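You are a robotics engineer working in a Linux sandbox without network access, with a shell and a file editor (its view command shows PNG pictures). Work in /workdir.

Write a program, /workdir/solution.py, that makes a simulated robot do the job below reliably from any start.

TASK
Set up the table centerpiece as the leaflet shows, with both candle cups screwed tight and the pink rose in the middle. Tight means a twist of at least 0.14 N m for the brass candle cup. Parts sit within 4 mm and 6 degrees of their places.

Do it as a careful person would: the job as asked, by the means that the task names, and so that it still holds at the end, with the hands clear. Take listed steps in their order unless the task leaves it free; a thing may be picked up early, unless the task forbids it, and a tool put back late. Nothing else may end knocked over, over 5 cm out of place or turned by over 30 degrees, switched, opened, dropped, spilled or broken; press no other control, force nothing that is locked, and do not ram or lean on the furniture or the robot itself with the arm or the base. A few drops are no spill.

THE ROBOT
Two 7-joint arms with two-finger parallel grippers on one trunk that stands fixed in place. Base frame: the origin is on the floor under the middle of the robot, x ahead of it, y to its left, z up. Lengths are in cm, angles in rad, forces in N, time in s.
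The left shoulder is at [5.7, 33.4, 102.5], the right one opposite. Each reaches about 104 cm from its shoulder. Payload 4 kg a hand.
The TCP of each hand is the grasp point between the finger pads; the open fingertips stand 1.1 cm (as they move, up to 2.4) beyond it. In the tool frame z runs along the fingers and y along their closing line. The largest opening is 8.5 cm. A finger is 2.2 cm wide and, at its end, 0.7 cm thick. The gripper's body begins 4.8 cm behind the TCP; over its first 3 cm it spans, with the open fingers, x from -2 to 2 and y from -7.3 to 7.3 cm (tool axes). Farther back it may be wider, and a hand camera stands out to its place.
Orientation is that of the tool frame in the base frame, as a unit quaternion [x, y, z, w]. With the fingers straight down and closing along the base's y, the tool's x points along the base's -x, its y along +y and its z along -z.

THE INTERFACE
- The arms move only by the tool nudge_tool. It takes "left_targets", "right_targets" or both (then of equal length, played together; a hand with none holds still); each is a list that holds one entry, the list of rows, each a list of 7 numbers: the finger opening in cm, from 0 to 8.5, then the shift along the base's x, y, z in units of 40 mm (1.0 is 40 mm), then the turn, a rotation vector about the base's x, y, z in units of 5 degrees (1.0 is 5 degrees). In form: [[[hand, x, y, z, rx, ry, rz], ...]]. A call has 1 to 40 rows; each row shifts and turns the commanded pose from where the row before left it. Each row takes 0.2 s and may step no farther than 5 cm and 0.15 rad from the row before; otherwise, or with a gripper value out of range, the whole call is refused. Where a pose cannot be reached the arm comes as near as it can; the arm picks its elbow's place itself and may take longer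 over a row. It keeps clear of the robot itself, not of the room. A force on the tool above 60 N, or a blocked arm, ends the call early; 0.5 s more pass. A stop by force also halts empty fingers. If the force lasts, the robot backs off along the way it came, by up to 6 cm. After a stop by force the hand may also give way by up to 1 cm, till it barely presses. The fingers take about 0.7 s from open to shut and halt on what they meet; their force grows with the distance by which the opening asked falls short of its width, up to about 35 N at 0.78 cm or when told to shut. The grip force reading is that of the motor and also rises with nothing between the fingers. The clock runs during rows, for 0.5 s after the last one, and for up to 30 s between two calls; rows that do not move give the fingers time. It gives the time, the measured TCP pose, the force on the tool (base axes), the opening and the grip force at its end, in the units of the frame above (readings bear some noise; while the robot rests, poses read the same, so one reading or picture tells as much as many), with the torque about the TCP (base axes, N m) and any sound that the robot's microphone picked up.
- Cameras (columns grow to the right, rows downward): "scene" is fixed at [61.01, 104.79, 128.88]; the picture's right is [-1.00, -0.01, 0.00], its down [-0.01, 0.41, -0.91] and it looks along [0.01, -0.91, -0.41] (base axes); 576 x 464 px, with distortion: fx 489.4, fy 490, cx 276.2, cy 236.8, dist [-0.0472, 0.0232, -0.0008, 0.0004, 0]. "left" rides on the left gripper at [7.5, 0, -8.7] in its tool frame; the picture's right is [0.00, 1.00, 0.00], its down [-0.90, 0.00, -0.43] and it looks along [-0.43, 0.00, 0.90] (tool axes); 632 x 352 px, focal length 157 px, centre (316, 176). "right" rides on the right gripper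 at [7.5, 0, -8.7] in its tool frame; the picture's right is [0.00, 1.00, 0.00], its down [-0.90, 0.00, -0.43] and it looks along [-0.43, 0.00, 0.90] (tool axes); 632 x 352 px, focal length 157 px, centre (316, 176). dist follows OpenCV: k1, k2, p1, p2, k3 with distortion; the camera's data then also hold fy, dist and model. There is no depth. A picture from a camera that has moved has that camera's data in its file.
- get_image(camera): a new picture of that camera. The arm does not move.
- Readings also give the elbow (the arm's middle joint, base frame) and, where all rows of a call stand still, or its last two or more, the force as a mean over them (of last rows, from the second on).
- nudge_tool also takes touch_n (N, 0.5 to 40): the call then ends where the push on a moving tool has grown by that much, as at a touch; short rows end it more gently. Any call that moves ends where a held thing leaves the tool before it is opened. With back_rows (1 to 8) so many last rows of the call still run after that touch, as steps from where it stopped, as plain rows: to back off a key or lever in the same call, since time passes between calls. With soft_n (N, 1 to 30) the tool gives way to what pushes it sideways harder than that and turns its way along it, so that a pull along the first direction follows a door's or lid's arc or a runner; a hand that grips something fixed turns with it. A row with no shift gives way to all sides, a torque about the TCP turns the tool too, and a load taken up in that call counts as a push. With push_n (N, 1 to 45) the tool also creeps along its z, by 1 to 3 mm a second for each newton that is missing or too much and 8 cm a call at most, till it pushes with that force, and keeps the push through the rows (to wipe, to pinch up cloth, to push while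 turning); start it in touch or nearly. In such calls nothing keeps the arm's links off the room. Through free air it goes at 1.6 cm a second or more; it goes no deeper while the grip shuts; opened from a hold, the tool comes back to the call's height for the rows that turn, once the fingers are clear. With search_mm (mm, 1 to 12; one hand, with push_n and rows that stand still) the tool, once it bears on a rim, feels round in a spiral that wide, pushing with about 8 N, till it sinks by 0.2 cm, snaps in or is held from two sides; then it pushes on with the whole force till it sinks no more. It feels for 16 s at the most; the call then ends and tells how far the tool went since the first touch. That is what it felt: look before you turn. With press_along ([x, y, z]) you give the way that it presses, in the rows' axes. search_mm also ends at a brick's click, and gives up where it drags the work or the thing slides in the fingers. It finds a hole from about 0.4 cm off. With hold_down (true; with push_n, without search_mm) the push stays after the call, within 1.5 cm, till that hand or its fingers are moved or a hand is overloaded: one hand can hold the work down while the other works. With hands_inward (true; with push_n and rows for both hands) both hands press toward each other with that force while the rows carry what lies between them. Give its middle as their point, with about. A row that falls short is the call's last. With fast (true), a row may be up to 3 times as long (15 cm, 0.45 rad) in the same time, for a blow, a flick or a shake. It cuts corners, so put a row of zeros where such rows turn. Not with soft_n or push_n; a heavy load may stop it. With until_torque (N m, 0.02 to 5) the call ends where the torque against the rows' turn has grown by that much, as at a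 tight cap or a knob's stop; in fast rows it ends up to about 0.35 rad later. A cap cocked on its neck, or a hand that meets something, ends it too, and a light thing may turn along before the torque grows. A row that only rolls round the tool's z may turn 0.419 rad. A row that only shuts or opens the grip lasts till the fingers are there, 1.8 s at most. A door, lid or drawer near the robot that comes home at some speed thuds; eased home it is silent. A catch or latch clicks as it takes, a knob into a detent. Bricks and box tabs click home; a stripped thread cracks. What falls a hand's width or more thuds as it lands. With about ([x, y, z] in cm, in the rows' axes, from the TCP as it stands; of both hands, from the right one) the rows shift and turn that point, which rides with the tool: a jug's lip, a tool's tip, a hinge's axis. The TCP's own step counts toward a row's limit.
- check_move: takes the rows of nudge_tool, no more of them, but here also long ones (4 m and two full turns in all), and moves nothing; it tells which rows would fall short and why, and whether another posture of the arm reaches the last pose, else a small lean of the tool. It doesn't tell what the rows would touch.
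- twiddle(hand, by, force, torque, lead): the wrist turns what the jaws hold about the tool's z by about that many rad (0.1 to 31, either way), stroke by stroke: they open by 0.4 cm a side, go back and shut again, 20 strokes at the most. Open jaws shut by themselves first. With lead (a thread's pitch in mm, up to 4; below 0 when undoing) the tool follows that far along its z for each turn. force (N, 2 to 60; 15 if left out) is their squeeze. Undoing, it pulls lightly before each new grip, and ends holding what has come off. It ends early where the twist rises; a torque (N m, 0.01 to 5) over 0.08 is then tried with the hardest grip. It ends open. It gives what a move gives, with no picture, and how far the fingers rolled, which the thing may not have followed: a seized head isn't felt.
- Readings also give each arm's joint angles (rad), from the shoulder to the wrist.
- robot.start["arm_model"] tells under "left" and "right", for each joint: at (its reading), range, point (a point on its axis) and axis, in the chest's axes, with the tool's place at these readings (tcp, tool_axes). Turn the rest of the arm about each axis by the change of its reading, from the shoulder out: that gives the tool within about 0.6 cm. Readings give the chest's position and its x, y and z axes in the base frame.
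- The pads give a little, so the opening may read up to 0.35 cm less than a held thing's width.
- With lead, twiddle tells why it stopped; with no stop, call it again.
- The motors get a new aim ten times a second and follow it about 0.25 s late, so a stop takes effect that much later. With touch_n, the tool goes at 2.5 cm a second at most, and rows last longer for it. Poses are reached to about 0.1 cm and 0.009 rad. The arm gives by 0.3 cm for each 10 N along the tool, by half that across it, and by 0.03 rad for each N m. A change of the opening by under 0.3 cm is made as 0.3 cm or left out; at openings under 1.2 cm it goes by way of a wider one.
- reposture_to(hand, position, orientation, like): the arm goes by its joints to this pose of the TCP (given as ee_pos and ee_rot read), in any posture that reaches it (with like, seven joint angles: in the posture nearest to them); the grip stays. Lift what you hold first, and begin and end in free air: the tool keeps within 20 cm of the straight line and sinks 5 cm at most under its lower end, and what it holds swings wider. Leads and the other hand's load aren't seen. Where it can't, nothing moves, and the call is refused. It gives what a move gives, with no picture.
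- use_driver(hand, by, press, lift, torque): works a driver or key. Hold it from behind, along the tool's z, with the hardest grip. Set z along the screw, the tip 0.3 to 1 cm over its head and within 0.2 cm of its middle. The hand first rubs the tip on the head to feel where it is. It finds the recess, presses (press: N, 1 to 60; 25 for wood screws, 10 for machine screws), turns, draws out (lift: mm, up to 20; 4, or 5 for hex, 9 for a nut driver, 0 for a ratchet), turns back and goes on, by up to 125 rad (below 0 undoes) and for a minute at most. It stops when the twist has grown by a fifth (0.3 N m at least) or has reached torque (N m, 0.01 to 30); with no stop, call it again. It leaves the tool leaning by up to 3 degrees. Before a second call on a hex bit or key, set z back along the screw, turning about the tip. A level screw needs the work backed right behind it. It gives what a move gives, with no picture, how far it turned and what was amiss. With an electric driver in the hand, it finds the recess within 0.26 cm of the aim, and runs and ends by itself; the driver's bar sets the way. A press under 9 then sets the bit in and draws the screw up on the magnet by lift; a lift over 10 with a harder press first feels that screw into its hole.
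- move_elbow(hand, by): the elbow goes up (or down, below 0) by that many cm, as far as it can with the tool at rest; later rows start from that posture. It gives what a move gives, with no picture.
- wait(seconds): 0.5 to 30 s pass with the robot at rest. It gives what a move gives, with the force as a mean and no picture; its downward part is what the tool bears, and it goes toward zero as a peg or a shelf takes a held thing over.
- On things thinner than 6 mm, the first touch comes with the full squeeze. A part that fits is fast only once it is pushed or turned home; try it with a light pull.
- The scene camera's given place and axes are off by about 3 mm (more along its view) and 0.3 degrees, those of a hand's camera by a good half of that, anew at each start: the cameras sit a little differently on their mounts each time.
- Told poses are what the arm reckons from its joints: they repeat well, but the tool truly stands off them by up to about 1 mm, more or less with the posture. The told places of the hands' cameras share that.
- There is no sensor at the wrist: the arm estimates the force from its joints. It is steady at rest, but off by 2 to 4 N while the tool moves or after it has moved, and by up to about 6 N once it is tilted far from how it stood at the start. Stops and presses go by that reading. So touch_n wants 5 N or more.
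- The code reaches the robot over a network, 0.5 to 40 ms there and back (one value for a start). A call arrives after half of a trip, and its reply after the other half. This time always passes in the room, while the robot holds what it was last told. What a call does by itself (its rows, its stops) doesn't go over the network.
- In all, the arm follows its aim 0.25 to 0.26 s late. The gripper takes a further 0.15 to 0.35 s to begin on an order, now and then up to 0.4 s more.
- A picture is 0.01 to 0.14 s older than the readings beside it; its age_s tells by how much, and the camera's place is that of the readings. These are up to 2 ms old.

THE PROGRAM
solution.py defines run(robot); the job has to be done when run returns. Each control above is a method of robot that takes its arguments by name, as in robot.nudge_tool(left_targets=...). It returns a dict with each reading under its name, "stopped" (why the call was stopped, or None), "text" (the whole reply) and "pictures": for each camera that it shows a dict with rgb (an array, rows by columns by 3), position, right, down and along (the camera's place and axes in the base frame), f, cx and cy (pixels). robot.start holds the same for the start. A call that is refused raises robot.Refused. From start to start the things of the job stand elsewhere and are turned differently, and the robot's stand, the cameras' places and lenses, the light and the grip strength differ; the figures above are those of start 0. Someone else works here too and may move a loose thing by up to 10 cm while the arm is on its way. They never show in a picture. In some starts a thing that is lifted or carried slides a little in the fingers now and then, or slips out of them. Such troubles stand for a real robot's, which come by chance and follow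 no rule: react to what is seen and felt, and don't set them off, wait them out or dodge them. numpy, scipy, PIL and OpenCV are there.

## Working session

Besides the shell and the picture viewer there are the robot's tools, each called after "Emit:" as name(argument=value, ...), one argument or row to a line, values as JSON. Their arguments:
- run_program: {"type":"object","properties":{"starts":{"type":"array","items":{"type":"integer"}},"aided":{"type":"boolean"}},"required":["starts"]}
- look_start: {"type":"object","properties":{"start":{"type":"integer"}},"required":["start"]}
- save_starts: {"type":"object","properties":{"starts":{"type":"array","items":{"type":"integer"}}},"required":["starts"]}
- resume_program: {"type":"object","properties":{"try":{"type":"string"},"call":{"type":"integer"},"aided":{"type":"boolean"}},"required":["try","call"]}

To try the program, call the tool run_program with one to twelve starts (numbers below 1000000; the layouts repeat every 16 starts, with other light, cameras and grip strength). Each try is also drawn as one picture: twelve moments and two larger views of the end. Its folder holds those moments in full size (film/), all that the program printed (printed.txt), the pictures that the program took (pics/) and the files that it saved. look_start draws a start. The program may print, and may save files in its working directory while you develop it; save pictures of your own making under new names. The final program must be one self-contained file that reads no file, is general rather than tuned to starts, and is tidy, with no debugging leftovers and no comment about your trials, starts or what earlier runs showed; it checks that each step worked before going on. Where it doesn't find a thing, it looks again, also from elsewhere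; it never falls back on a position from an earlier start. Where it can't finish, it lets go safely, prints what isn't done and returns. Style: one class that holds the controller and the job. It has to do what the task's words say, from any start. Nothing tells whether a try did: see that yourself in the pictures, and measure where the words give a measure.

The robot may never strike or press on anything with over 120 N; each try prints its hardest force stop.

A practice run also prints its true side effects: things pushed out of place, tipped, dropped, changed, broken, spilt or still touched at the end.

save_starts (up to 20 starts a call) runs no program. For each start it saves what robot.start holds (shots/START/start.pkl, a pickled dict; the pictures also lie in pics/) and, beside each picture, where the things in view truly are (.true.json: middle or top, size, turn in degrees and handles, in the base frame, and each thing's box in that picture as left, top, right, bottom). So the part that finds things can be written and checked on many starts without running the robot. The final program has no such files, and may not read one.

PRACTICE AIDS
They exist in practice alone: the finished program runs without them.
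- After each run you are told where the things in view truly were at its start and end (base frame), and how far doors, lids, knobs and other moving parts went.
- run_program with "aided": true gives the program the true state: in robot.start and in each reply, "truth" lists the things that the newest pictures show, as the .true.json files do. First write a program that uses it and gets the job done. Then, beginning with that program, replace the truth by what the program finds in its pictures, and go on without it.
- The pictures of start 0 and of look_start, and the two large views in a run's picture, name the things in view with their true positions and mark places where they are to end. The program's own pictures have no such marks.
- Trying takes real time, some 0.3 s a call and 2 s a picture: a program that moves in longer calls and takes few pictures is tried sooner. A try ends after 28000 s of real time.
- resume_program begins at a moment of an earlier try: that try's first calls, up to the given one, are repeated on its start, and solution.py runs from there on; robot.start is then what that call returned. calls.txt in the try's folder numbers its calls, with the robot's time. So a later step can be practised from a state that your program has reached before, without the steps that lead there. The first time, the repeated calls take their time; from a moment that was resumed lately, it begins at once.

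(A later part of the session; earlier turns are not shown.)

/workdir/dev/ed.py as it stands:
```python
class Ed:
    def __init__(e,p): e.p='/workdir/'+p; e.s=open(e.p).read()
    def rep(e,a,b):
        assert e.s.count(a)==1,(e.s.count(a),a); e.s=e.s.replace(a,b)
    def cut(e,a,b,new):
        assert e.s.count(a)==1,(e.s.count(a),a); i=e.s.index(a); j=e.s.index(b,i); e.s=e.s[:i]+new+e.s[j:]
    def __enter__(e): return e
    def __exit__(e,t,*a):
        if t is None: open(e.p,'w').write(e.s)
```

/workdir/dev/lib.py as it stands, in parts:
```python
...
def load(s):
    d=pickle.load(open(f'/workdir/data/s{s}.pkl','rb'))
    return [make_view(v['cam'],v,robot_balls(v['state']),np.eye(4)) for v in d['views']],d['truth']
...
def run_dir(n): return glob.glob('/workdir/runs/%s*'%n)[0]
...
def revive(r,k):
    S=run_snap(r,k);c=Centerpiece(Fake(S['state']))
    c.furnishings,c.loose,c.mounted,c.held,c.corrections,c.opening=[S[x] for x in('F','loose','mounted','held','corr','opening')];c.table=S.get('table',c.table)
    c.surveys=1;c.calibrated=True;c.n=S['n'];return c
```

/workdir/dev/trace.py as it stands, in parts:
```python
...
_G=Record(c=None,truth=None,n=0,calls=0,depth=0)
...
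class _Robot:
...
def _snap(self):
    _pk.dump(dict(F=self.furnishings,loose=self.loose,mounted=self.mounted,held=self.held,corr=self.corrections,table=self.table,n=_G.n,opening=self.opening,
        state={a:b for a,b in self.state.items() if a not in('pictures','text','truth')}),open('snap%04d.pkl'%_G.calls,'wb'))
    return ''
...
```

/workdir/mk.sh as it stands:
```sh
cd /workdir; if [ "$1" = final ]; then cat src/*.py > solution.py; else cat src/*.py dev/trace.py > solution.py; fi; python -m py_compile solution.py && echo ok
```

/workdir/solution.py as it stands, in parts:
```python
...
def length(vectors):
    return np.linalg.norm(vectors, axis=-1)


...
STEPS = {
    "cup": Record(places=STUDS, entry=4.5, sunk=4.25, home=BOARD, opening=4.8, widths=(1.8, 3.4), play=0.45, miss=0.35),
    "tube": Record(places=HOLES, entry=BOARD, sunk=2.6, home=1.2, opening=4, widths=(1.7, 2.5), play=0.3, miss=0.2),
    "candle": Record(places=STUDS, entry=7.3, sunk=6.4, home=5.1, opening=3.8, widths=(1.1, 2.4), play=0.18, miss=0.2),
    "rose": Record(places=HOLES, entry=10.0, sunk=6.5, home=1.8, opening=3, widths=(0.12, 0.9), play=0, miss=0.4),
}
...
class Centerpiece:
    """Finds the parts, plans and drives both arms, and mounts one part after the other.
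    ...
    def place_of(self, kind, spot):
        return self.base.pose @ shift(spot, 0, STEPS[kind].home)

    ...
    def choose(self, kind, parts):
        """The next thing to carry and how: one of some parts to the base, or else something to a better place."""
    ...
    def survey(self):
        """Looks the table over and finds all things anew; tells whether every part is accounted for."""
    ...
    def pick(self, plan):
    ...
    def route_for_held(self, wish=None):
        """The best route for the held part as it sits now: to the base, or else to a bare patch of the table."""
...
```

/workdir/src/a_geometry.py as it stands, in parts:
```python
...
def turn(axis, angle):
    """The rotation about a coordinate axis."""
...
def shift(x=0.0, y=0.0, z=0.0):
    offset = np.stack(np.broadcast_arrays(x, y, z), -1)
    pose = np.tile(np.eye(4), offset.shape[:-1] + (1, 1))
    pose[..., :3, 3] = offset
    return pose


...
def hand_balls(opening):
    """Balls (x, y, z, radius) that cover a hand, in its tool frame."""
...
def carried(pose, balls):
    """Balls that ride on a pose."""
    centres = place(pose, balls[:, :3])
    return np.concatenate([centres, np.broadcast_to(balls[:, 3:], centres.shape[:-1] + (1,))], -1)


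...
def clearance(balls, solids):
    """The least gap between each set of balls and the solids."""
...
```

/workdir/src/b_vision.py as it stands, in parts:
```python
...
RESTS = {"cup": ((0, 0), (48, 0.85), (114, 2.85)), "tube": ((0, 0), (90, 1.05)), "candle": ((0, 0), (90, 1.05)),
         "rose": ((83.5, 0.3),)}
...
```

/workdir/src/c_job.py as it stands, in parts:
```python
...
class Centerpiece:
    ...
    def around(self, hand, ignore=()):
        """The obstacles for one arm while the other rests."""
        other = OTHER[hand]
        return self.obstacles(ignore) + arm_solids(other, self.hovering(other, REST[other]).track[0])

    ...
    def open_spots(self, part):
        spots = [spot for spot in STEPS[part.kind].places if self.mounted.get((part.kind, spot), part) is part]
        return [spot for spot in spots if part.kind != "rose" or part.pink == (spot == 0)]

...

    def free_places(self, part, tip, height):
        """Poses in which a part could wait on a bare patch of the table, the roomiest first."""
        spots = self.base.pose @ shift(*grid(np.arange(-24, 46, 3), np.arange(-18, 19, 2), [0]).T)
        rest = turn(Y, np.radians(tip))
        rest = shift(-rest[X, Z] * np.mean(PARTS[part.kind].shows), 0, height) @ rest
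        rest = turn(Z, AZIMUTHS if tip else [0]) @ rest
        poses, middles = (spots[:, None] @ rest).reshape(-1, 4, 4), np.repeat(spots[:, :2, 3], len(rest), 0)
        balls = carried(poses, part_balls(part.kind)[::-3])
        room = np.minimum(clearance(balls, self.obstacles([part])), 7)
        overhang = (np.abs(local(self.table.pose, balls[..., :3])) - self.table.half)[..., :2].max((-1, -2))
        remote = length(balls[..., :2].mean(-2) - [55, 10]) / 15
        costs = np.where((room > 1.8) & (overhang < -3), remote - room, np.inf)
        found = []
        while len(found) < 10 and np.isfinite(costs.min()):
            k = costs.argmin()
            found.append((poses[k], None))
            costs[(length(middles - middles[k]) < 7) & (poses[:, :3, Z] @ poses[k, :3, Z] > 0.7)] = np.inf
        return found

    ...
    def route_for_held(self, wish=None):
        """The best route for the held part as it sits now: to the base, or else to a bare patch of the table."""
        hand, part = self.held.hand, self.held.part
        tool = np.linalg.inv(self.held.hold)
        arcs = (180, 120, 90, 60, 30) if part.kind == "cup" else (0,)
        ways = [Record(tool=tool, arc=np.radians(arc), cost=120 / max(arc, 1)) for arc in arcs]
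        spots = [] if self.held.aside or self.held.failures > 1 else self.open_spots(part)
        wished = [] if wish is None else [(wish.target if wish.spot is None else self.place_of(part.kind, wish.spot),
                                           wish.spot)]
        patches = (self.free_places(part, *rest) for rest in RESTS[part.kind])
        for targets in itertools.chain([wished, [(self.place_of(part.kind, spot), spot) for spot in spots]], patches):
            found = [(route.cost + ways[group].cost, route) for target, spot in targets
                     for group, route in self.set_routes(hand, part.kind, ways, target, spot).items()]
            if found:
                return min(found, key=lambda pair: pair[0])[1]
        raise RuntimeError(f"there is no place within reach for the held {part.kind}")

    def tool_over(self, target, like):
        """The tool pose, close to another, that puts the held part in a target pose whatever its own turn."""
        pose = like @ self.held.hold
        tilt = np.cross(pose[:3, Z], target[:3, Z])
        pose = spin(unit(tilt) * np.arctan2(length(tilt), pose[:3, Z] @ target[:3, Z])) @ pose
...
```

Emit:
run_program(
  starts=[304,305,306,307,308,309,310,311,312,313,314,315],
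)

```text
start 304: the program ran to its end; ended at 1159 s after 732 calls; force stops 0; side effects: none; picture: runs/068_start304/film.png
truly, at the start (base frame, cm): centerpiece base middle [69.8, 19.5, 76.2], turned -136.0 degrees; glass tube vase middle [78.2, 41.9, 78.4], turned -158.0 degrees; white silk rose middle [39.0, 12.1, 75.2], turned 118.0 degrees; glass tube vase middle [88.4, 17.8, 78.4], turned -162.0 degrees; pink silk rose middle [66.5, -6.1, 75.2], turned -159.0 degrees; glass tube vase middle [91.6, 48.4, 78.4], turned 101.0 degrees; white silk rose middle [48.7, 1.1, 83.4], turned -57.0 degrees; red taper candle middle [97.6, 31.8, 82.7], turned -135.0 degrees; red taper candle middle [58.4, -9.1, 82.7], turned -137.0 degrees; brass candle cup middle [66.5, 33.9, 75.8], turned 83.0 degrees; brass candle cup middle [57.6, 21.6, 75.8], turned -134.0 degrees; rose holder middle [51.2, -1.5, 75.8], turned -137.0 degrees
truly, at the end (base frame, cm): centerpiece base middle [69.8, 19.6, 76.2], turned -136.0 degrees; glass tube vase middle [64.7, 14.8, 79.6], turned 174.0 degrees; white silk rose middle [65.2, 14.6, 84.6], turned 67.0 degrees; glass tube vase middle [69.8, 19.6, 79.6], turned -164.0 degrees; pink silk rose middle [70.1, 19.2, 84.6], turned 25.0 degrees; glass tube vase middle [74.8, 24.3, 79.6], turned 61.0 degrees; white silk rose middle [75.3, 24.5, 84.6], turned -119.0 degrees; red taper candle middle [58.6, 8.9, 86.6], turned 173.0 degrees; red taper candle middle [81.0, 30.2, 86.6], turned -48.0 degrees; brass candle cup middle [81.0, 30.2, 79.5], turned 96.0 degrees; brass candle cup middle [58.5, 8.9, 79.5], turned -173.0 degrees; rose holder middle [51.3, -1.5, 75.8], turned -137.0 degrees
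Setback: the fingers did not close on the cup.
The centerpiece is set up.

start 305: the program ran to its end; ended at 1073 s after 663 calls; force stops 0; side effects: none; picture: runs/068_start305/film.png
truly, at the start (base frame, cm): centerpiece base middle [67.3, 8.5, 76.2], turned -135.0 degrees; glass tube vase middle [67.2, 31.7, 78.4], turned -79.0 degrees; white silk rose middle [39.7, 6.3, 75.2], turned -66.0 degrees; glass tube vase middle [101.8, 25.2, 78.4], turned 49.0 degrees; pink silk rose middle [69.6, -6.2, 75.8], turned -21.0 degrees; glass tube vase middle [79.7, 6.9, 78.4], turned 57.0 degrees; white silk rose middle [48.1, -11.8, 83.4], turned -60.0 degrees; red taper candle middle [96.7, 18.2, 82.7], turned -137.0 degrees; red taper candle middle [57.1, -22.6, 82.7], turned -140.0 degrees; brass candle cup middle [72.5, -5.7, 75.8], turned 46.0 degrees; brass candle cup middle [60.6, 15.6, 75.8], turned -152.0 degrees; rose holder middle [50.4, -14.5, 75.8], turned -140.0 degrees
truly, at the end (base frame, cm): centerpiece base middle [67.3, 8.6, 76.2], turned -136.0 degrees; glass tube vase middle [62.2, 3.8, 79.6], turned -106.0 degrees; white silk rose middle [62.4, 3.2, 84.6], turned 42.0 degrees; glass tube vase middle [72.4, 13.4, 79.6], turned 21.0 degrees; pink silk rose middle [67.6, 8.1, 84.6], turned 58.0 degrees; glass tube vase middle [67.3, 8.6, 79.6], turned 65.0 degrees; white silk rose middle [72.7, 13.0, 84.6], turned -17.0 degrees; red taper candle middle [56.1, -2.1, 86.6], turned -129.0 degrees; red taper candle middle [78.5, 19.4, 86.6], turned -61.0 degrees; brass candle cup middle [78.5, 19.4, 79.5], turned 115.0 degrees; brass candle cup middle [56.1, -2.1, 79.5], turned 170.0 degrees; rose holder middle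 [50.4, -14.5, 75.8], turned -140.0 degrees
The centerpiece is set up.

start 306: the program ran to its end; ended at 755 s after 446 calls; force stops 0; side effects: cp rose2 is still touched; picture: runs/068_start306/film.png
truly, at the start (base frame, cm): centerpiece base middle [65.4, 21.2, 76.2], turned -132.0 degrees; glass tube vase middle [94.8, 46.4, 78.4], turned -92.0 degrees; white silk rose middle [40.2, 21.2, 75.0], turned 55.0 degrees; glass tube vase middle [60.1, 42.7, 78.4], turned -84.0 degrees; pink silk rose middle [44.0, -2.0, 75.2], turned -129.0 degrees; glass tube vase middle [68.8, 47.4, 78.4], turned -121.0 degrees; white silk rose middle [60.5, 5.5, 77.1], turned 79.0 degrees; red taper candle middle [92.6, 32.0, 82.7], turned -139.0 degrees; red taper candle middle [55.2, -3.5, 82.7], turned -135.0 degrees; brass candle cup middle [79.0, 20.0, 75.8], turned 74.0 degrees; brass candle cup middle [65.2, 38.6, 75.8], turned -157.0 degrees; rose holder middle [47.7, 3.9, 75.8], turned -135.0 degrees
truly, at the end (base frame, cm): centerpiece base middle [65.4, 21.3, 76.2], turned -132.0 degrees; glass tube vase middle [94.8, 46.4, 78.4], turned -92.0 degrees; white silk rose middle [40.2, 21.2, 75.0], turned 55.0 degrees; glass tube vase middle [60.1, 42.7, 78.4], turned -84.0 degrees; pink silk rose middle [44.0, -2.0, 75.2], turned -129.0 degrees; glass tube vase middle [68.8, 47.4, 78.4], turned -121.0 degrees; white silk rose middle [42.3, -30.0, 111.6], turned -121.0 degrees; red taper candle middle [92.6, 32.0, 82.7], turned -139.0 degrees; red taper candle middle [55.2, -3.5, 82.7], turned -135.0 degrees; brass candle cup middle [79.0, 20.0, 75.8], turned 74.0 degrees; brass candle cup middle [75.7, 32.9, 79.5], turned -178.0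 degrees
Setback: there is no place within reach for the held rose.
Setback: there is no place within reach for the held rose.
Setback: there is no place within reach for the held rose.
Setback: there is no place within reach for the held rose.
Setback: there is no place within reach for the held rose.
Setback: there is no place within reach for the held rose.
Setback: there is no place within reach for the held rose.
Setback: there is no place within reach for the held rose.
Not done, counted from the middle of the base: the cup at -15.5 cm, the tube at -7.0 cm, the tube at +0.0 cm, the tube at +7.0 cm, the candle at -15.5 cm, the candle at +15.5 cm, the rose at -7.0 cm, the rose at +0.0 cm, the rose at +7.0 cm.
The right hand still holds a rose, for want of a safe place for it.

start 307: the program ran to its end; ended at 1064 s after 636 calls; force stops 0; side effects: none; picture: runs/068_start307/film.png
truly, at the start (base frame, cm): centerpiece base middle [65.7, 12.0, 76.2], turned -137.0 degrees; glass tube vase middle [72.6, 45.0, 78.4], turned 6.0 degrees; white silk rose middle [45.3, 4.2, 75.2], turned 13.0 degrees; glass tube vase middle [85.7, 41.0, 78.4], turned -75.0 degrees; pink silk rose middle [53.0, -20.9, 75.2], turned -117.0 degrees; glass tube vase middle [72.6, 33.8, 78.4], turned -113.0 degrees; white silk rose middle [64.5, -12.7, 75.2], turned 119.0 degrees; red taper candle middle [91.2, 22.3, 82.7], turned -135.0 degrees; red taper candle middle [51.6, -14.1, 82.7], turned -135.0 degrees; brass candle cup middle [77.8, 9.5, 75.8], turned 116.0 degrees; brass candle cup middle [48.3, 12.4, 75.8], turned -155.0 degrees; rose holder middle [44.2, -6.7, 75.8], turned -135.0 degrees
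truly, at the end (base frame, cm): centerpiece base middle [65.6, 11.8, 76.2], turned -136.0 degrees; glass tube vase middle [65.6, 11.7, 79.6], turned -21.0 degrees; white silk rose middle [70.9, 16.2, 84.6], turned -168.0 degrees; glass tube vase middle [70.6, 16.6, 79.6], turned -90.0 degrees; pink silk rose middle [66.1, 11.5, 84.6], turned 82.0 degrees; glass tube vase middle [60.6, 6.9, 79.6], turned -141.0 degrees; white silk rose middle [61.1, 6.8, 84.6], turned 10.0 degrees; red taper candle middle [54.4, 1.0, 86.6], turned -164.0 degrees; red taper candle middle [76.9, 22.5, 86.6], turned -92.0 degrees; brass candle cup middle [76.8, 22.5, 79.5], turned -179.0 degrees; brass candle cup middle [54.4, 1.1, 79.5], turned -123.0 degrees; rose holder middle [44.2, -6.7, 75.8], turned -135.0 degrees
The centerpiece is set up.

start 308: the program ran to its end; ended at 907 s after 532 calls; force stops 0; side effects: none; picture: runs/068_start308/film.png
truly, at the start (base frame, cm): centerpiece base middle [64.3, 26.2, 76.2], turned -135.0 degrees; glass tube vase middle [80.8, 21.1, 78.4], turned -82.0 degrees; white silk rose middle [32.7, 24.6, 75.2], turned 127.0 degrees; glass tube vase middle [53.7, 38.5, 78.4], turned -115.0 degrees; pink silk rose middle [59.9, 6.9, 75.2], turned -99.0 degrees; glass tube vase middle [69.2, 49.9, 78.4], turned -129.0 degrees; white silk rose middle [42.8, 7.0, 83.4], turned -60.0 degrees; red taper candle middle [90.8, 40.2, 82.7], turned -134.0 degrees; red taper candle middle [52.0, -3.7, 82.7], turned -140.0 degrees; brass candle cup middle [96.3, 53.0, 75.8], turned 80.0 degrees; brass candle cup middle [47.6, 26.9, 75.8], turned -161.0 degrees; rose holder middle [45.2, 4.3, 75.8], turned -140.0 degrees
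truly, at the end (base frame, cm): centerpiece base middle [64.3, 26.2, 76.2], turned -135.0 degrees; glass tube vase middle [69.2, 31.2, 79.6], turned -73.0 degrees; white silk rose middle [69.7, 30.9, 84.6], turned 29.0 degrees; glass tube vase middle [64.3, 26.2, 79.6], turned -130.0 degrees; pink silk rose middle [64.8, 26.2, 84.6], turned 125.0 degrees; glass tube vase middle [59.4, 21.2, 79.6], turned -157.0 degrees; white silk rose middle [59.8, 20.9, 84.6], turned -16.0 degrees; red taper candle middle [53.3, 15.2, 86.6], turned 175.0 degrees; red taper candle middle [75.2, 37.1, 86.6], turned -107.0 degrees; brass candle cup middle [75.2, 37.2, 79.5], turned 124.0 degrees; brass candle cup middle [53.4, 15.2, 79.5], turned -164.0 degrees
The centerpiece is set up.

start 309: the program ran to its end; ended at 1235 s after 749 calls; force stops 0; side effects: none; picture: runs/068_start309/film.png
truly, at the start (base frame, cm): centerpiece base middle [62.0, 24.6, 76.2], turned -135.0 degrees; glass tube vase middle [92.2, 41.7, 78.4], turned -106.0 degrees; white silk rose middle [34.2, 19.0, 75.2], turned -77.0 degrees; glass tube vase middle [52.4, 35.6, 78.4], turned 150.0 degrees; pink silk rose middle [54.8, 0.1, 75.2], turned 168.0 degrees; glass tube vase middle [78.6, 23.0, 78.4], turned 62.0 degrees; white silk rose middle [37.4, 5.6, 83.4], turned -45.0 degrees; red taper candle middle [90.0, 32.3, 82.7], turned -136.0 degrees; red taper candle middle [49.0, -2.5, 82.7], turned -125.0 degrees; brass candle cup middle [69.7, 13.5, 75.8], turned -66.0 degrees; brass candle cup middle [45.3, 28.3, 75.8], turned -114.0 degrees; rose holder middle [40.4, 3.6, 75.8], turned -125.0 degrees
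truly, at the end (base frame, cm): centerpiece base middle [62.0, 24.6, 76.2], turned -134.0 degrees; glass tube vase middle [66.9, 29.6, 79.6], turned -158.0 degrees; white silk rose middle [67.2, 29.2, 84.6], turned 162.0 degrees; glass tube vase middle [62.0, 24.6, 79.6], turned 124.0 degrees; pink silk rose middle [62.0, 24.1, 84.6], turned 20.0 degrees; glass tube vase middle [57.1, 19.5, 79.6], turned 60.0 degrees; white silk rose middle [57.4, 19.1, 84.6], turned -12.0 degrees; red taper candle middle [51.2, 13.5, 86.6], turned 114.0 degrees; red taper candle middle [72.9, 35.6, 86.6], turned -164.0 degrees; brass candle cup middle [72.8, 35.6, 79.5], turned -20.0 degrees; brass candle cup middle [51.2, 13.5, 79.5], turned -118.0 degrees
The centerpiece is set up.

start 310: the program ran to its end; ended at 1041 s after 656 calls; force stops 0; side effects: none; picture: runs/068_start310/film.png
truly, at the start (base frame, cm): centerpiece base middle [68.4, 9.8, 76.2], turned -136.0 degrees; glass tube vase middle [91.4, 11.4, 78.4], turned 20.0 degrees; white silk rose middle [36.1, 3.0, 75.1], turned 78.0 degrees; glass tube vase middle [70.4, 32.3, 78.4], turned -152.0 degrees; pink silk rose middle [67.6, -25.4, 75.2], turned 45.0 degrees; glass tube vase middle [60.2, 29.2, 78.4], turned -133.0 degrees; white silk rose middle [68.2, -3.7, 75.2], turned -39.0 degrees; red taper candle middle [91.4, 21.4, 82.7], turned -142.0 degrees; red taper candle middle [56.7, -18.8, 82.7], turned -134.0 degrees; brass candle cup middle [50.9, 12.9, 75.8], turned 121.0 degrees; brass candle cup middle [48.0, 4.5, 75.8], turned 14.0 degrees; rose holder middle [49.1, -11.5, 75.8], turned -134.0 degrees
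truly, at the end (base frame, cm): centerpiece base middle [68.3, 9.7, 76.2], turned -135.0 degrees; glass tube vase middle [73.3, 14.6, 79.6], turned 18.0 degrees; white silk rose middle [73.8, 14.7, 84.6], turned 86.0 degrees; glass tube vase middle [63.4, 4.8, 79.6], turned -178.0 degrees; pink silk rose middle [68.7, 9.3, 84.6], turned 41.0 degrees; glass tube vase middle [68.4, 9.7, 79.6], turned -149.0 degrees; white silk rose middle [63.9, 4.6, 84.6], turned 90.0 degrees; red taper candle middle [79.4, 20.7, 86.6], turned -146.0 degrees; red taper candle middle [57.2, -1.2, 86.6], turned -125.0 degrees; brass candle cup middle [79.4, 20.6, 79.5], turned 177.0 degrees; brass candle cup middle [57.3, -1.2, 79.5], turned 24.0 degrees; rose holder middle [49.1, -11.5, 75.8], turned -134.0 degrees
The centerpiece is set up.

start 311: the program ran to its end; ended at 853 s after 503 calls; force stops 0; side effects: none; picture: runs/068_start311/film.png
truly, at the start (base frame, cm): centerpiece base middle [56.5, 23.8, 76.2], turned -119.0 degrees; glass tube vase middle [74.5, 19.1, 78.4], turned 128.0 degrees; white silk rose middle [28.7, 11.9, 83.4], turned -127.0 degrees; glass tube vase middle [77.9, 23.2, 78.4], turned 95.0 degrees; pink silk rose middle [65.3, 9.6, 75.2], turned -63.0 degrees; glass tube vase middle [91.6, 27.4, 78.4], turned 14.0 degrees; white silk rose middle [54.9, -9.3, 75.2], turned 23.0 degrees; red taper candle middle [84.9, 34.1, 82.7], turned -162.0 degrees; red taper candle middle [45.5, -0.8, 82.7], turned -127.0 degrees; brass candle cup middle [46.8, 33.7, 75.8], turned -51.0 degrees; brass candle cup middle [36.0, 25.8, 75.8], turned 49.0 degrees; rose holder middle [37.1, 5.6, 75.8], turned -127.0 degrees
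truly, at the end (base frame, cm): centerpiece base middle [56.5, 23.8, 76.2], turned -119.0 degrees; glass tube vase middle [53.1, 17.7, 79.6], turned 117.0 degrees; white silk rose middle [60.3, 30.2, 84.6], turned 138.0 degrees; glass tube vase middle [59.9, 29.9, 79.6], turned 72.0 degrees; pink silk rose middle [56.8, 23.4, 84.6], turned 28.0 degrees; glass tube vase middle [56.5, 23.9, 79.6], turned -45.0 degrees; white silk rose middle [53.3, 17.2, 84.6], turned 26.0 degrees; red taper candle middle [49.0, 10.3, 86.6], turned 103.0 degrees; red taper candle middle [64.0, 37.3, 86.6], turned -66.0 degrees; brass candle cup middle [64.0, 37.3, 79.5], turned -34.0 degrees; brass candle cup middle [48.9, 10.3, 79.5], turned 82.0 degrees
The centerpiece is set up.

start 312: the program ran to its end; ended at 923 s after 559 calls; force stops 0; side effects: none; picture: runs/068_start312/film.png
truly, at the start (base frame, cm): centerpiece base middle [63.0, 3.1, 76.2], turned -136.0 degrees; glass tube vase middle [82.2, 2.5, 78.4], turned -30.0 degrees; white silk rose middle [37.6, -6.5, 83.4], turned -142.0 degrees; glass tube vase middle [79.6, 7.9, 78.4], turned -167.0 degrees; pink silk rose middle [62.3, -14.4, 75.2], turned -51.0 degrees; glass tube vase middle [70.1, 21.1, 78.4], turned 161.0 degrees; white silk rose middle [41.9, -12.0, 83.4], turned -62.0 degrees; red taper candle middle [97.8, 17.6, 82.7], turned -123.0 degrees; red taper candle middle [50.7, -23.0, 82.7], turned -142.0 degrees; brass candle cup middle [43.1, 6.8, 75.8], turned 39.0 degrees; brass candle cup middle [62.4, 16.5, 75.8], turned -134.0 degrees; rose holder middle [44.2, -14.8, 75.8], turned -142.0 degrees
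truly, at the end (base frame, cm): centerpiece base middle [62.9, 3.0, 76.2], turned -136.0 degrees; glass tube vase middle [67.9, 7.9, 79.6], turned -9.0 degrees; white silk rose middle [68.1, 7.4, 84.6], turned -96.0 degrees; glass tube vase middle [62.8, 3.0, 79.6], turned -171.0 degrees; pink silk rose middle [63.4, 3.0, 84.6], turned 85.0 degrees; glass tube vase middle [57.9, -2.0, 79.6], turned 134.0 degrees; white silk rose middle [58.4, -2.1, 84.6], turned 18.0 degrees; red taper candle middle [51.9, -7.8, 86.6], turned 173.0 degrees; red taper candle middle [73.9, 13.8, 86.6], turned -62.0 degrees; brass candle cup middle [51.8, -7.9, 79.5], turned 43.0 degrees; brass candle cup middle [74.0, 13.8, 79.5], turned -90.0 degrees; rose holder middle [44.2, -14.8, 75.8], turned -142.0 degrees
The centerpiece is set up.

start 313: the program ran to its end; ended at 1074 s after 638 calls; force stops 0; side effects: none; picture: runs/068_start313/film.png
truly, at the start (base frame, cm): centerpiece base middle [71.4, 12.0, 76.2], turned -135.0 degrees; glass tube vase middle [65.3, 35.3, 78.4], turned 118.0 degrees; white silk rose middle [42.0, 0.0, 83.4], turned -132.0 degrees; glass tube vase middle [59.7, 23.5, 78.4], turned 79.0 degrees; pink silk rose middle [70.2, -3.1, 75.2], turned -21.0 degrees; glass tube vase middle [69.7, 37.0, 78.4], turned -55.0 degrees; white silk rose middle [63.1, -5.7, 77.1], turned 22.0 degrees; red taper candle middle [107.5, 20.2, 82.7], turned -125.0 degrees; red taper candle middle [57.7, -14.1, 82.7], turned -132.0 degrees; brass candle cup middle [71.0, 25.1, 75.8], turned 69.0 degrees; brass candle cup middle [52.3, 10.7, 75.8], turned 49.0 degrees; rose holder middle [49.9, -7.1, 75.8], turned -132.0 degrees
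truly, at the end (base frame, cm): centerpiece base middle [71.4, 12.0, 76.2], turned -135.0 degrees; glass tube vase middle [71.4, 12.0, 79.6], turned 102.0 degrees; white silk rose middle [76.9, 16.8, 84.6], turned -14.0 degrees; glass tube vase middle [66.4, 7.1, 79.6], turned 64.0 degrees; pink silk rose middle [71.9, 12.1, 84.6], turned 102.0 degrees; glass tube vase middle [76.3, 16.9, 79.6], turned -83.0 degrees; white silk rose middle [66.9, 7.1, 84.6], turned -65.0 degrees; red taper candle middle [82.4, 22.9, 86.6], turned -128.0 degrees; red taper candle middle [60.4, 1.0, 86.6], turned -123.0 degrees; brass candle cup middle [60.4, 1.1, 79.5], turned 60.0 degrees; brass candle cup middle [82.4, 22.9, 79.5], turned 134.0 degrees; rose holder middle [50.0, -7.1, 75.8], turned -133.0 degrees
The centerpiece is set up.

start 314: the program ran to its end; ended at 1234 s after 770 calls; force stops 0; side effects: none; picture: runs/068_start314/film.png
truly, at the start (base frame, cm): centerpiece base middle [64.3, 12.0, 76.2], turned -135.0 degrees; glass tube vase middle [74.3, 49.4, 78.4], turned 178.0 degrees; white silk rose middle [29.5, 1.0, 74.8], turned 137.0 degrees; glass tube vase middle [83.7, 12.4, 78.4], turned -154.0 degrees; pink silk rose middle [60.9, -8.5, 75.2], turned -5.0 degrees; glass tube vase middle [96.9, 31.0, 78.4], turned 165.0 degrees; white silk rose middle [47.6, -1.2, 82.8], turned 103.0 degrees; red taper candle middle [90.5, 24.7, 82.7], turned -135.0 degrees; red taper candle middle [51.6, -14.1, 82.7], turned -135.0 degrees; brass candle cup middle [64.4, 39.5, 75.8], turned 135.0 degrees; brass candle cup middle [40.1, 12.9, 75.8], turned -159.0 degrees; rose holder middle [44.2, -6.7, 75.8], turned -135.0 degrees
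truly, at the end (base frame, cm): centerpiece base middle [64.3, 12.2, 76.2], turned -136.0 degrees; glass tube vase middle [59.3, 7.3, 79.6], turned 142.0 degrees; white silk rose middle [69.6, 17.5, 84.6], turned 45.0 degrees; glass tube vase middle [64.4, 12.2, 79.6], turned -158.0 degrees; pink silk rose middle [64.7, 11.7, 84.6], turned 79.0 degrees; glass tube vase middle [69.3, 17.1, 79.6], turned 173.0 degrees; white silk rose middle [59.5, 6.7, 84.6], turned 113.0 degrees; red taper candle middle [53.3, 1.4, 86.6], turned 173.0 degrees; red taper candle middle [75.4, 23.0, 86.6], turned -91.0 degrees; brass candle cup middle [53.3, 1.4, 79.5], turned -56.0 degrees; brass candle cup middle [75.4, 23.0, 79.5], turned 108.0 degrees; rose holder middle [44.2, -6.7, 75.8], turned -135.0 degrees
The centerpiece is set up.

start 315: the program ran to its end; ended at 985 s after 599 calls; force stops 0; side effects: none; picture: runs/068_start315/film.png
truly, at the start (base frame, cm): centerpiece base middle [65.6, 7.4, 76.2], turned -135.0 degrees; glass tube vase middle [72.4, 29.8, 78.4], turned -71.0 degrees; white silk rose middle [28.7, 8.5, 75.2], turned 133.0 degrees; glass tube vase middle [60.2, 32.9, 78.4], turned -22.0 degrees; pink silk rose middle [70.2, -1.3, 75.2], turned -54.0 degrees; glass tube vase middle [53.4, 29.3, 78.4], turned 117.0 degrees; white silk rose middle [42.8, -4.8, 83.4], turned -54.0 degrees; red taper candle middle [90.2, 21.9, 82.7], turned -135.0 degrees; red taper candle middle [52.7, -14.6, 82.7], turned -135.0 degrees; brass candle cup middle [94.2, 37.9, 75.8], turned -66.0 degrees; brass candle cup middle [46.9, 10.0, 75.8], turned 62.0 degrees; rose holder middle [45.2, -7.2, 75.8], turned -135.0 degrees
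truly, at the end (base frame, cm): centerpiece base middle [65.6, 7.5, 76.2], turned -136.0 degrees; glass tube vase middle [65.7, 7.5, 79.6], turned -98.0 degrees; white silk rose middle [61.1, 2.5, 84.6], turned 48.0 degrees; glass tube vase middle [60.6, 2.7, 79.6], turned -50.0 degrees; pink silk rose middle [66.1, 7.8, 84.6], turned 104.0 degrees; glass tube vase middle [70.6, 12.4, 79.6], turned 96.0 degrees; white silk rose middle [71.0, 12.0, 84.6], turned -10.0 degrees; red taper candle middle [54.6, -3.3, 86.6], turned -177.0 degrees; red taper candle middle [76.7, 18.4, 86.6], turned -42.0 degrees; brass candle cup middle [76.7, 18.4, 79.5], turned -37.0 degrees; brass candle cup middle [54.6, -3.3, 79.5], turned 60.0 degrees; rose holder middle [45.2, -7.2, 75.8], turned -135.0 degrees
The centerpiece is set up.
```

View /workdir/runs/068_start306/film.png

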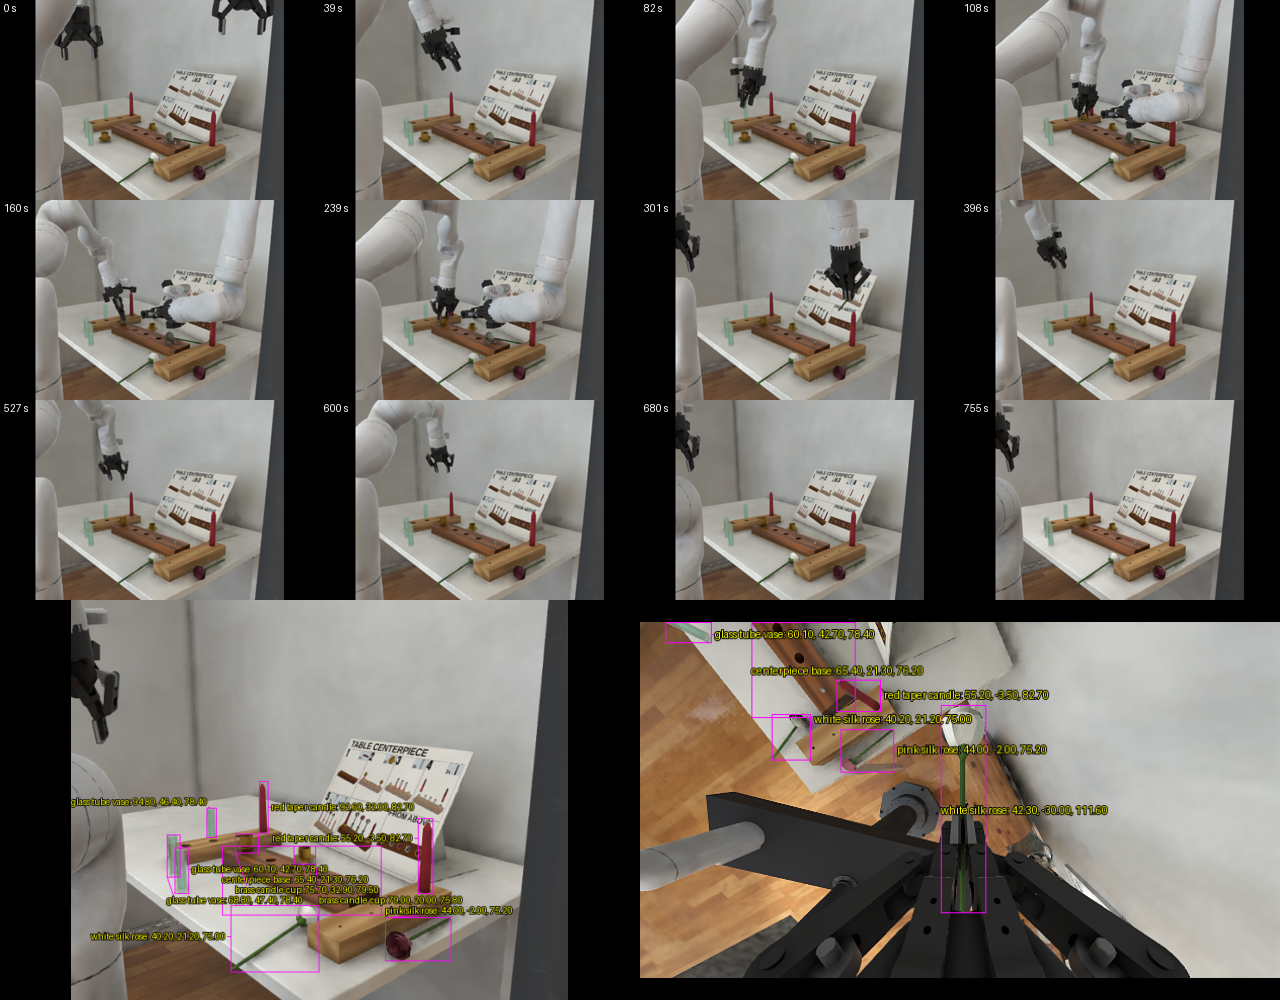

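```bash
cd /workdir; awk '{print $4}' runs/068_start306/calls.txt | cut -c1 | tr -d '\n' | fold -w 100; echo; ls runs/068_start306/pics | grep png | sed 's/.png//g' | sort -n | sed -n '18,50p' | tr '\n' ' '; sed -n '120,150p' runs/068_start306/calls.txt | tr '\n' ';'
```

```text
nnwgnwgnwgnwgnwgnnwgnwgnwgnwgnwgnwgnwgnwgngnnggnggnnnnnnnrrrrngggnngggnnnnnnnnnnnnnnnnnnnnnnnnnnnnnn
nnnnnnnnnnnnnnnnnnnnnnngggnnnggnggnnnnnnwgnrrnwgnwgnwgnwgnnwgnwgnwgnwgnwgnwgnwgnwgngnwgnwgnwgnwgnwgn
nwgnwgnwgnwgnwgnwgnwgnwgngnwgnwgnwgnwgnwgnnwgnwgnwgnwgnwgnwgnwgnwgngnwgnwgnwgnwgnwgnnwgnwgnwgnwgnwgn
wgnwgnwgngnwgnwgnwgnrrrrnwgnwgnnwgnwgnwgnwgnwgnwgnwgnwgngnwgnwgnwgnwgnwgnnwgnwgnwgnwgnwgnwgnwgnwgngn
rrrrnwgnwgnwgnwgnwgnnwgnwgnwgnwgnwgnwgnwgnwgng
056_left 057_scene 059_left 060_scene 076_left 077_scene 078_right 081_left 082_scene 083_right 149_left 150_scene 151_right 156_right 157_scene 159_right 160_scene 169_right 175_right 178_right 182_right 185_right 189_left 192_left 196_left 199_left 202_left 205_left 208_left 212_left 214_scene 217_right 221_right 120 244.4 s nudge_tool;121 245.7 s nudge_tool;122 247.4 s nudge_tool;123 248.3 s nudge_tool;124 248.4 s get_image;125 248.4 s get_image;126 248.5 s get_image;127 260.0 s nudge_tool;128 261.7 s nudge_tool;129 268.4 s nudge_tool;130 268.5 s get_image;131 268.5 s get_image;132 270.0 s nudge_tool;133 270.0 s get_image;134 270.1 s get_image;135 271.1 s nudge_tool;136 273.6 s nudge_tool;137 275.2 s nudge_tool;138 276.9 s nudge_tool;139 278.2 s nudge_tool;140 284.9 s nudge_tool;141 286.0 s wait;142 286.0 s get_image;143 287.1 s nudge_tool;144 289.6 s reposture_to;145 292.2 s reposture_to;146 293.5 s nudge_tool;147 294.6 s wait;148 294.6 s get_image;149 297.0 s nudge_tool;150 298.0 s wait;
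```

```bash
cd /workdir && grep -H "< choose.*None\|< route_for_held None\|< sight" runs/058_start114/log.txt runs/041_start114/log.txt | grep -B0 -A3 "choose.*None" | cut -c1-190; ls runs/058_start114 | grep snap | head -30 | tr '\n' ' '; cat > dev/ex25.py <<'E'

def run(robot):
    _G.c=c=Centerpiece(_Robot(robot));c.surveys=0
    c.survey()
    for p in list(c.loose):
        for spot in STEPS[p.kind].places:
            if length(p.pose[:3,3]-c.place_of(p.kind,spot)[:3,3])<1.6 and (p.kind,spot) not in c.mounted:
                c.loose=[q for q in c.loose if q is not p];c.mounted[p.kind,spot]=p;p.done=True;p.doubtful=False;p.turns=3;p.pose=c.place_of(p.kind,spot)
    plan=c.choose('cup',c.loose);c.pick(plan);_snap(c);_pk.dump(plan,open('plan.pkl','wb'))
    try: print(c.route_for_held(plan.set).cost)
    except RuntimeError as e: print(e)
    _pk.dump(_G.pics,open('views.pkl','wb'))
E
sh mk.sh && cat dev/ex25.py >> solution.py
```

```text
runs/058_start114/log.txt: 324.4 #176  < choose right rose@[60.61  5.59 77.06] t71.2 ERR[ 0.11  0.09 -0.04] 0.2 sup0.77 -> None h8.5 t94 c6.1 arc0 cpu5.9
runs/058_start114/log.txt: 342.0 #181   < sight rose@[60.53  5.84 77.08] t71.2 ERR[ 0.03  0.34 -0.02] 0.2 sup0.86 cpu0.1
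runs/058_start114/log.txt: 343.6 #184   < sight rose@[60.48  5.89 77.1 ] t71.3 ERR[-0.02  0.39 -0.  ] 0.3 sup0.83 cpu0.1
runs/058_start114/log.txt: 351.8 #189  < route_for_held None c-0.1 arc0 cpu0.0
--
runs/041_start114/log.txt: 275.5 #146  < choose right rose@[60.49  5.78 77.11] t71.4 sup0.86 -> None h8.5 t94 c6.4 arc0 cpu5.1
runs/041_start114/log.txt: 293.9 #151   < sight rose@[60.48  6.05 77.13] t71.4 sup0.85 cpu0.1
runs/041_start114/log.txt: 295.4 #154   < sight rose@[60.41  6.09 77.14] t71.4 sup0.81 cpu0.1
runs/041_start114/log.txt: 303.6 #159  < route_for_held None c-0.1 arc0 cpu0.0
snap0048.pkl snap0050.pkl snap0053.pkl snap0067.pkl snap0072.pkl snap0144.pkl snap0176.pkl snap0179.pkl snap0182.pkl snap0242.pkl snap0243.pkl snap0246.pkl snap0295.pkl snap0297.pkl snap0300.pkl snap0314.pkl snap0319.pkl snap0372.pkl snap0415.pkl snap0468.pkl ok
```

Emit:
resume_program(
  try="068_start306",
  call=126,
  aided=true,
)

```text
start 306: the program ran to its end; ended at 342 s after 58 calls; force stops 0; side effects: cp rose2 is still touched; picture: runs/069_start306/film.png
truly, at the start (base frame, cm): centerpiece base middle [65.4, 21.2, 76.2], turned -132.0 degrees; glass tube vase middle [94.8, 46.4, 78.4], turned -92.0 degrees; white silk rose middle [40.2, 21.2, 75.0], turned 55.0 degrees; glass tube vase middle [60.1, 42.7, 78.4], turned -84.0 degrees; pink silk rose middle [44.0, -2.0, 75.2], turned -129.0 degrees; glass tube vase middle [68.8, 47.4, 78.4], turned -121.0 degrees; white silk rose middle [60.5, 5.5, 77.1], turned 79.0 degrees; red taper candle middle [92.6, 32.0, 82.7], turned -139.0 degrees; red taper candle middle [55.2, -3.5, 82.7], turned -135.0 degrees; brass candle cup middle [79.0, 20.0, 75.8], turned 74.0 degrees; brass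 candle cup middle [65.2, 38.6, 75.8], turned -157.0 degrees; rose holder middle [47.7, 3.9, 75.8], turned -135.0 degrees
truly, at the end (base frame, cm): centerpiece base middle [65.4, 21.3, 76.2], turned -132.0 degrees; glass tube vase middle [94.8, 46.4, 78.4], turned -92.0 degrees; white silk rose middle [40.2, 21.2, 75.0], turned 55.0 degrees; glass tube vase middle [60.1, 42.7, 78.4], turned -84.0 degrees; pink silk rose middle [44.0, -2.0, 75.2], turned -129.0 degrees; glass tube vase middle [68.8, 47.4, 78.4], turned -121.0 degrees; white silk rose middle [60.5, 5.6, 86.1], turned 77.0 degrees; red taper candle middle [92.6, 32.0, 82.7], turned -139.0 degrees; red taper candle middle [55.2, -3.5, 82.7], turned -135.0 degrees; brass candle cup middle [79.0, 20.0, 75.8], turned 74.0 degrees; brass candle cup middle [75.7, 32.9, 79.5], turned -178.0 degrees; rose holder middle [47.7, 3.9, 75.8], turned -135.0 degrees; centerpiece leaflet middle [87.8, 1.3, 87.3], turned -143.0 degrees; vase holder middle [85.7, 40.0, 75.8], turned -139.0 degrees
-0.03760917127508745
```

```bash
cd /workdir && sh mk.sh final; grep "< choose\|< sight\|route_for" runs/069_start306/log.txt | cut -c1-170; cd dev && cat > d4.py <<'E'
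from lib import *
c=revive('069',999);plan=pickle.load(open(run_dir('069')+'/plan.pkl','rb'))
part=c.held.part;hand=c.held.hand
print('tool in part',np.linalg.inv(c.held.hold),'\nplanned',np.linalg.inv(plan.part.pose)@plan.pick.keys[2] if 0 else plan.way.tool)
print('target',plan.set.target, 'key',plan.set.keys[1])
cover=carried(plan.set.keys[1],hand_balls(3));print('table gap',clearance(cover[None],[c.table]),'others',clearance(cover[None],c.around(hand)))
print('free',[(t[0][:2,3].round(0).tolist(),t[0][:2,2].round(1).tolist()) for t in c.free_places(part,*RESTS['rose'][0])])
hold0=c.held.hold.copy();rng=np.random.default_rng(0)
for dz in (-0.15,-0.1,-0.05,0,0.05,0.1,0.15,0.25):
    row=[]
    for da in (-3,-1.5,0,1.5,3):
        c.held.hold=shift(z=dz)@hold0@shift(z=8.5)@turn(Z,np.radians(da))@shift(z=-8.5)
        try: r=c.route_for_held(plan.set);row.append('%.1f%s'%(r.cost,'' if r.target is plan.set.target else '*'))
        except RuntimeError: row.append('X')
    print(dz,row)
E
python d4.py
```

```text
ok
 307.6 #46  < choose right rose@[60.51  5.62 77.09] t71.3 ERR[ 0.01  0.02 -0.01] 0.3 sup0.86 -> None h8.5 t94 c6.5 arc0 cpu6.3
 332.4 #50   < sight rose@[60.5   5.65 77.1 ] t71.2 ERR[ 0.    0.05 -0.  ] 0.2 sup0.88 cpu0.1
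 333.9 #53   < sight rose@[60.43  5.67 77.12] t71.2 ERR[-0.07  0.07  0.02] 0.2 sup0.82 cpu0.2
 342.1 #58  > route_for_held 
 342.1 #58  < route_for_held None c-0.0 arc0 cpu0.0
tool in part [[-0.07  0.    1.   -1.51]
 [-0.   -1.    0.   -0.  ]
 [ 1.    0.    0.07  8.35]
 [ 0.    0.    0.    1.  ]] 
planned [[-0.07 -0.    1.   -1.54]
 [ 0.   -1.    0.    0.  ]
 [ 1.    0.    0.07  8.39]
 [ 0.    0.    0.    1.  ]]
target [[ 0.09 -0.59  0.8  60.76]
 [ 0.07  0.8   0.59  3.27]
 [-0.99 -0.    0.11 74.28]
 [ 0.    0.    0.    1.  ]] key [[ 0.79  0.59  0.15 67.33]
 [ 0.58 -0.8   0.11  8.12]
 [ 0.18  0.   -0.98 76.76]
 [ 0.    0.    0.    1.  ]]
table gap [0.26] others [1.89]
free [([61.0, 33.0], [-1.0, -0.2]), ([44.0, 26.0], [0.9, 0.4]), ([67.0, 38.0], [-0.8, -0.6]), ([52.0, 21.0], [0.1, 1.0]), ([54.0, 39.0], [-0.1, -1.0]), ([61.0, 3.0], [0.8, 0.6]), ([72.0, 58.0], [0.9, 0.4]), ([93.0, 56.0], [-0.9, 0.4]), ([77.0, 64.0], [0.9, -0.4]), ([103.0, 49.0], [0.3, -0.9])]
-0.15 ['X', 'X', 'X', 'X', 'X']
-0.1 ['X', 'X', 'X', 'X', 'X']
-0.05 ['X', 'X', 'X', 'X', 'X']
0 ['X', 'X', '-0.0', 'X', 'X']
0.05 ['X', '-0.0', '-0.0', '-0.0', 'X']
0.1 ['0.0', '-0.0', '-0.0', '-0.0', '-0.0']
0.15 ['0.0', '-0.0', '-0.0', '-0.0', '-0.0']
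0.25 ['0.0', '-0.0', '-0.0', '-0.0', '-0.0']
```

```bash
cd /workdir/dev && python - <<'E'
from ed import Ed
with Ed('src/c_job.py') as e:
    e.rep('''    def free_places(self, part, tip, height):''','''    def free_places(self, part, tip, height, count=10):''')
    e.rep('''while len(found) < 10 and''','''while len(found) < count and''')
    e.rep('''        spots = [] if self.held.aside or self.held.failures > 1 else self.open_spots(part)
        wished = [] if wish is None else [(wish.target if wish.spot is None else self.place_of(part.kind, wish.spot),
                                           wish.spot)]
        patches = (self.free_places(part, *rest) for rest in RESTS[part.kind])
        for targets in itertools.chain([wished, [(self.place_of(part.kind, spot), spot) for spot in spots]], patches):
''','''        spots = [] if self.held.aside or self.held.failures > 1 else self.open_spots(part)

        def choices():
            if wish and wish.spot is not None:
                yield [(self.place_of(part.kind, wish.spot), wish.spot)]
            yield [(self.place_of(part.kind, spot), spot) for spot in spots]
            # Where the fingertips would reach the table first, the part is let go a little above it.
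            for gap in (0, 0.25, 0.7, 2):
                if wish and wish.spot is None:
                    yield [(shift(z=gap) @ wish.target, None)]
                for tip, height in RESTS[part.kind]:
                    yield self.free_places(part, tip, height + gap, 30)

        for targets in choices():
''')
E
python d4.py | tail -8; grep -n "itertools" ../src/*.py | wc -l
```

```text
-0.15 ['0.0*', '0.0*', '-0.0*', '-0.0*', '-0.0*']
-0.1 ['0.0*', '0.0*', '-0.0*', '-0.0*', '-0.0*']
-0.05 ['0.0*', '0.0*', '-0.0*', '-0.0*', '-0.0*']
0 ['0.0*', '0.0*', '-0.0*', '-0.0*', '-0.0*']
0.05 ['0.0*', '-0.0*', '-0.0*', '-0.0*', '-0.0*']
0.1 ['0.0*', '-0.0*', '-0.0*', '-0.0*', '-0.0*']
0.15 ['0.0*', '-0.0*', '-0.0*', '-0.0*', '-0.0*']
0.25 ['0.0*', '-0.0*', '-0.0*', '-0.0*', '-0.0*']
4
```

```bash
cd /workdir/dev && cat drop.py; ls; cat tries.py | head -30
```

```text
# practice only: lets go of some parts during their first lift, to exercise the recovery
_mv=Centerpiece.move
_D=Record(rng=None,left=None)
def _move(self,hand,keys,stride=3.0,**k):
    if _D.rng is None:
        _D.rng=np.random.default_rng(int(abs(self.robot.start['left_ee_pos'][0]*1e4+self.robot.start['right_joint angles'][0]*1e6))+SEED);_D.left=dict(DROPS)
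    if self.holds(hand) and stride==1.5 and not k and _D.left.get(self.held.part.kind,0) and not getattr(self.held.part,'dropped',0) and _D.rng.random()<.75:
        _D.left[self.held.part.kind]-=1;h=_D.rng.uniform(0,5)
        _mv(self,hand,[shift(z=h)@self.tcp(hand)],stride=1.5)
        L('DROP',_err(self.held.part),'h%.1f'%(h+4))
        self.state=self.robot.nudge_tool(**{hand+'_targets':[[[4.5,0,0,.1,0,0,0]]*3]})
        self.grip(hand,0)
    return _mv(self,hand,keys,stride,**k)
Centerpiece.move=_move
_ec=end_contrast
def end_contrast(*a): return _ec(*a)*(-1 if globals().get('WRONG') and _G.c.surveys<=2 else 1)
cam.py
cupyaw.py
d1.py
d2.py
d3.py
d4.py
drop.py
drops.py
ed.py
ev.py
ev.sh
ex0.py
ex1.py
ex2.py
ex20.py
ex21.py
ex22.py
ex23.py
ex24.py
ex25.py
ex3.py
ex4.py
ex5.py
ex6.py
ex7.py
ex8.py
ex9.py
fin.py
final_v1.py
final_v2.py
gst.py
hook_tighten.py
iktest.py
kin.py
lay.py
lg.sh
lib.py
mkres.py
mkset.py
mont.py
par.sh
scr.py
survey.py
sv.py
t1.py
t10.py
t11.py
t12.py
t13.py
t14.py
t15.py
t16.py
t17.py
t18.py
t19.py
t2.py
t20.py
t21.py
t3.py
t30.py
t31.py
t32.py
t33.py
t34.py
t35.py
t36.py
t37.py
t38.py
t39.py
t4.py
t40.py
t5.py
t6.py
t6s.py
t7.py
t8.py
t9.py
t_geo.py
top.py
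trace.py
tries.py
import sys,glob,re,collections
C=collections.defaultdict(list)
for r in sorted(sum([glob.glob('/workdir/runs/%s_*'%a) for a in sys.argv[1:]],[])):
    try: L=open(r+'/log.txt').read().split('\n')
    except OSError: continue
    n=None
    for l in L:
        if '> mount' in l: n=0;kind=None
        m=re.search(r'< gauge (True|False) (\w+)@',l)
        if m and n is not None: kind=m[2];n+=m[1]=='False'
        if n is not None and ('> screw' in l or '> let_go' in l or '! mount' in l):
            C[kind].append(str(max(n-1,1))+('x' if '!' in l else ''));n=None
for k,v in C.items(): print(k,' '.join(v))
```

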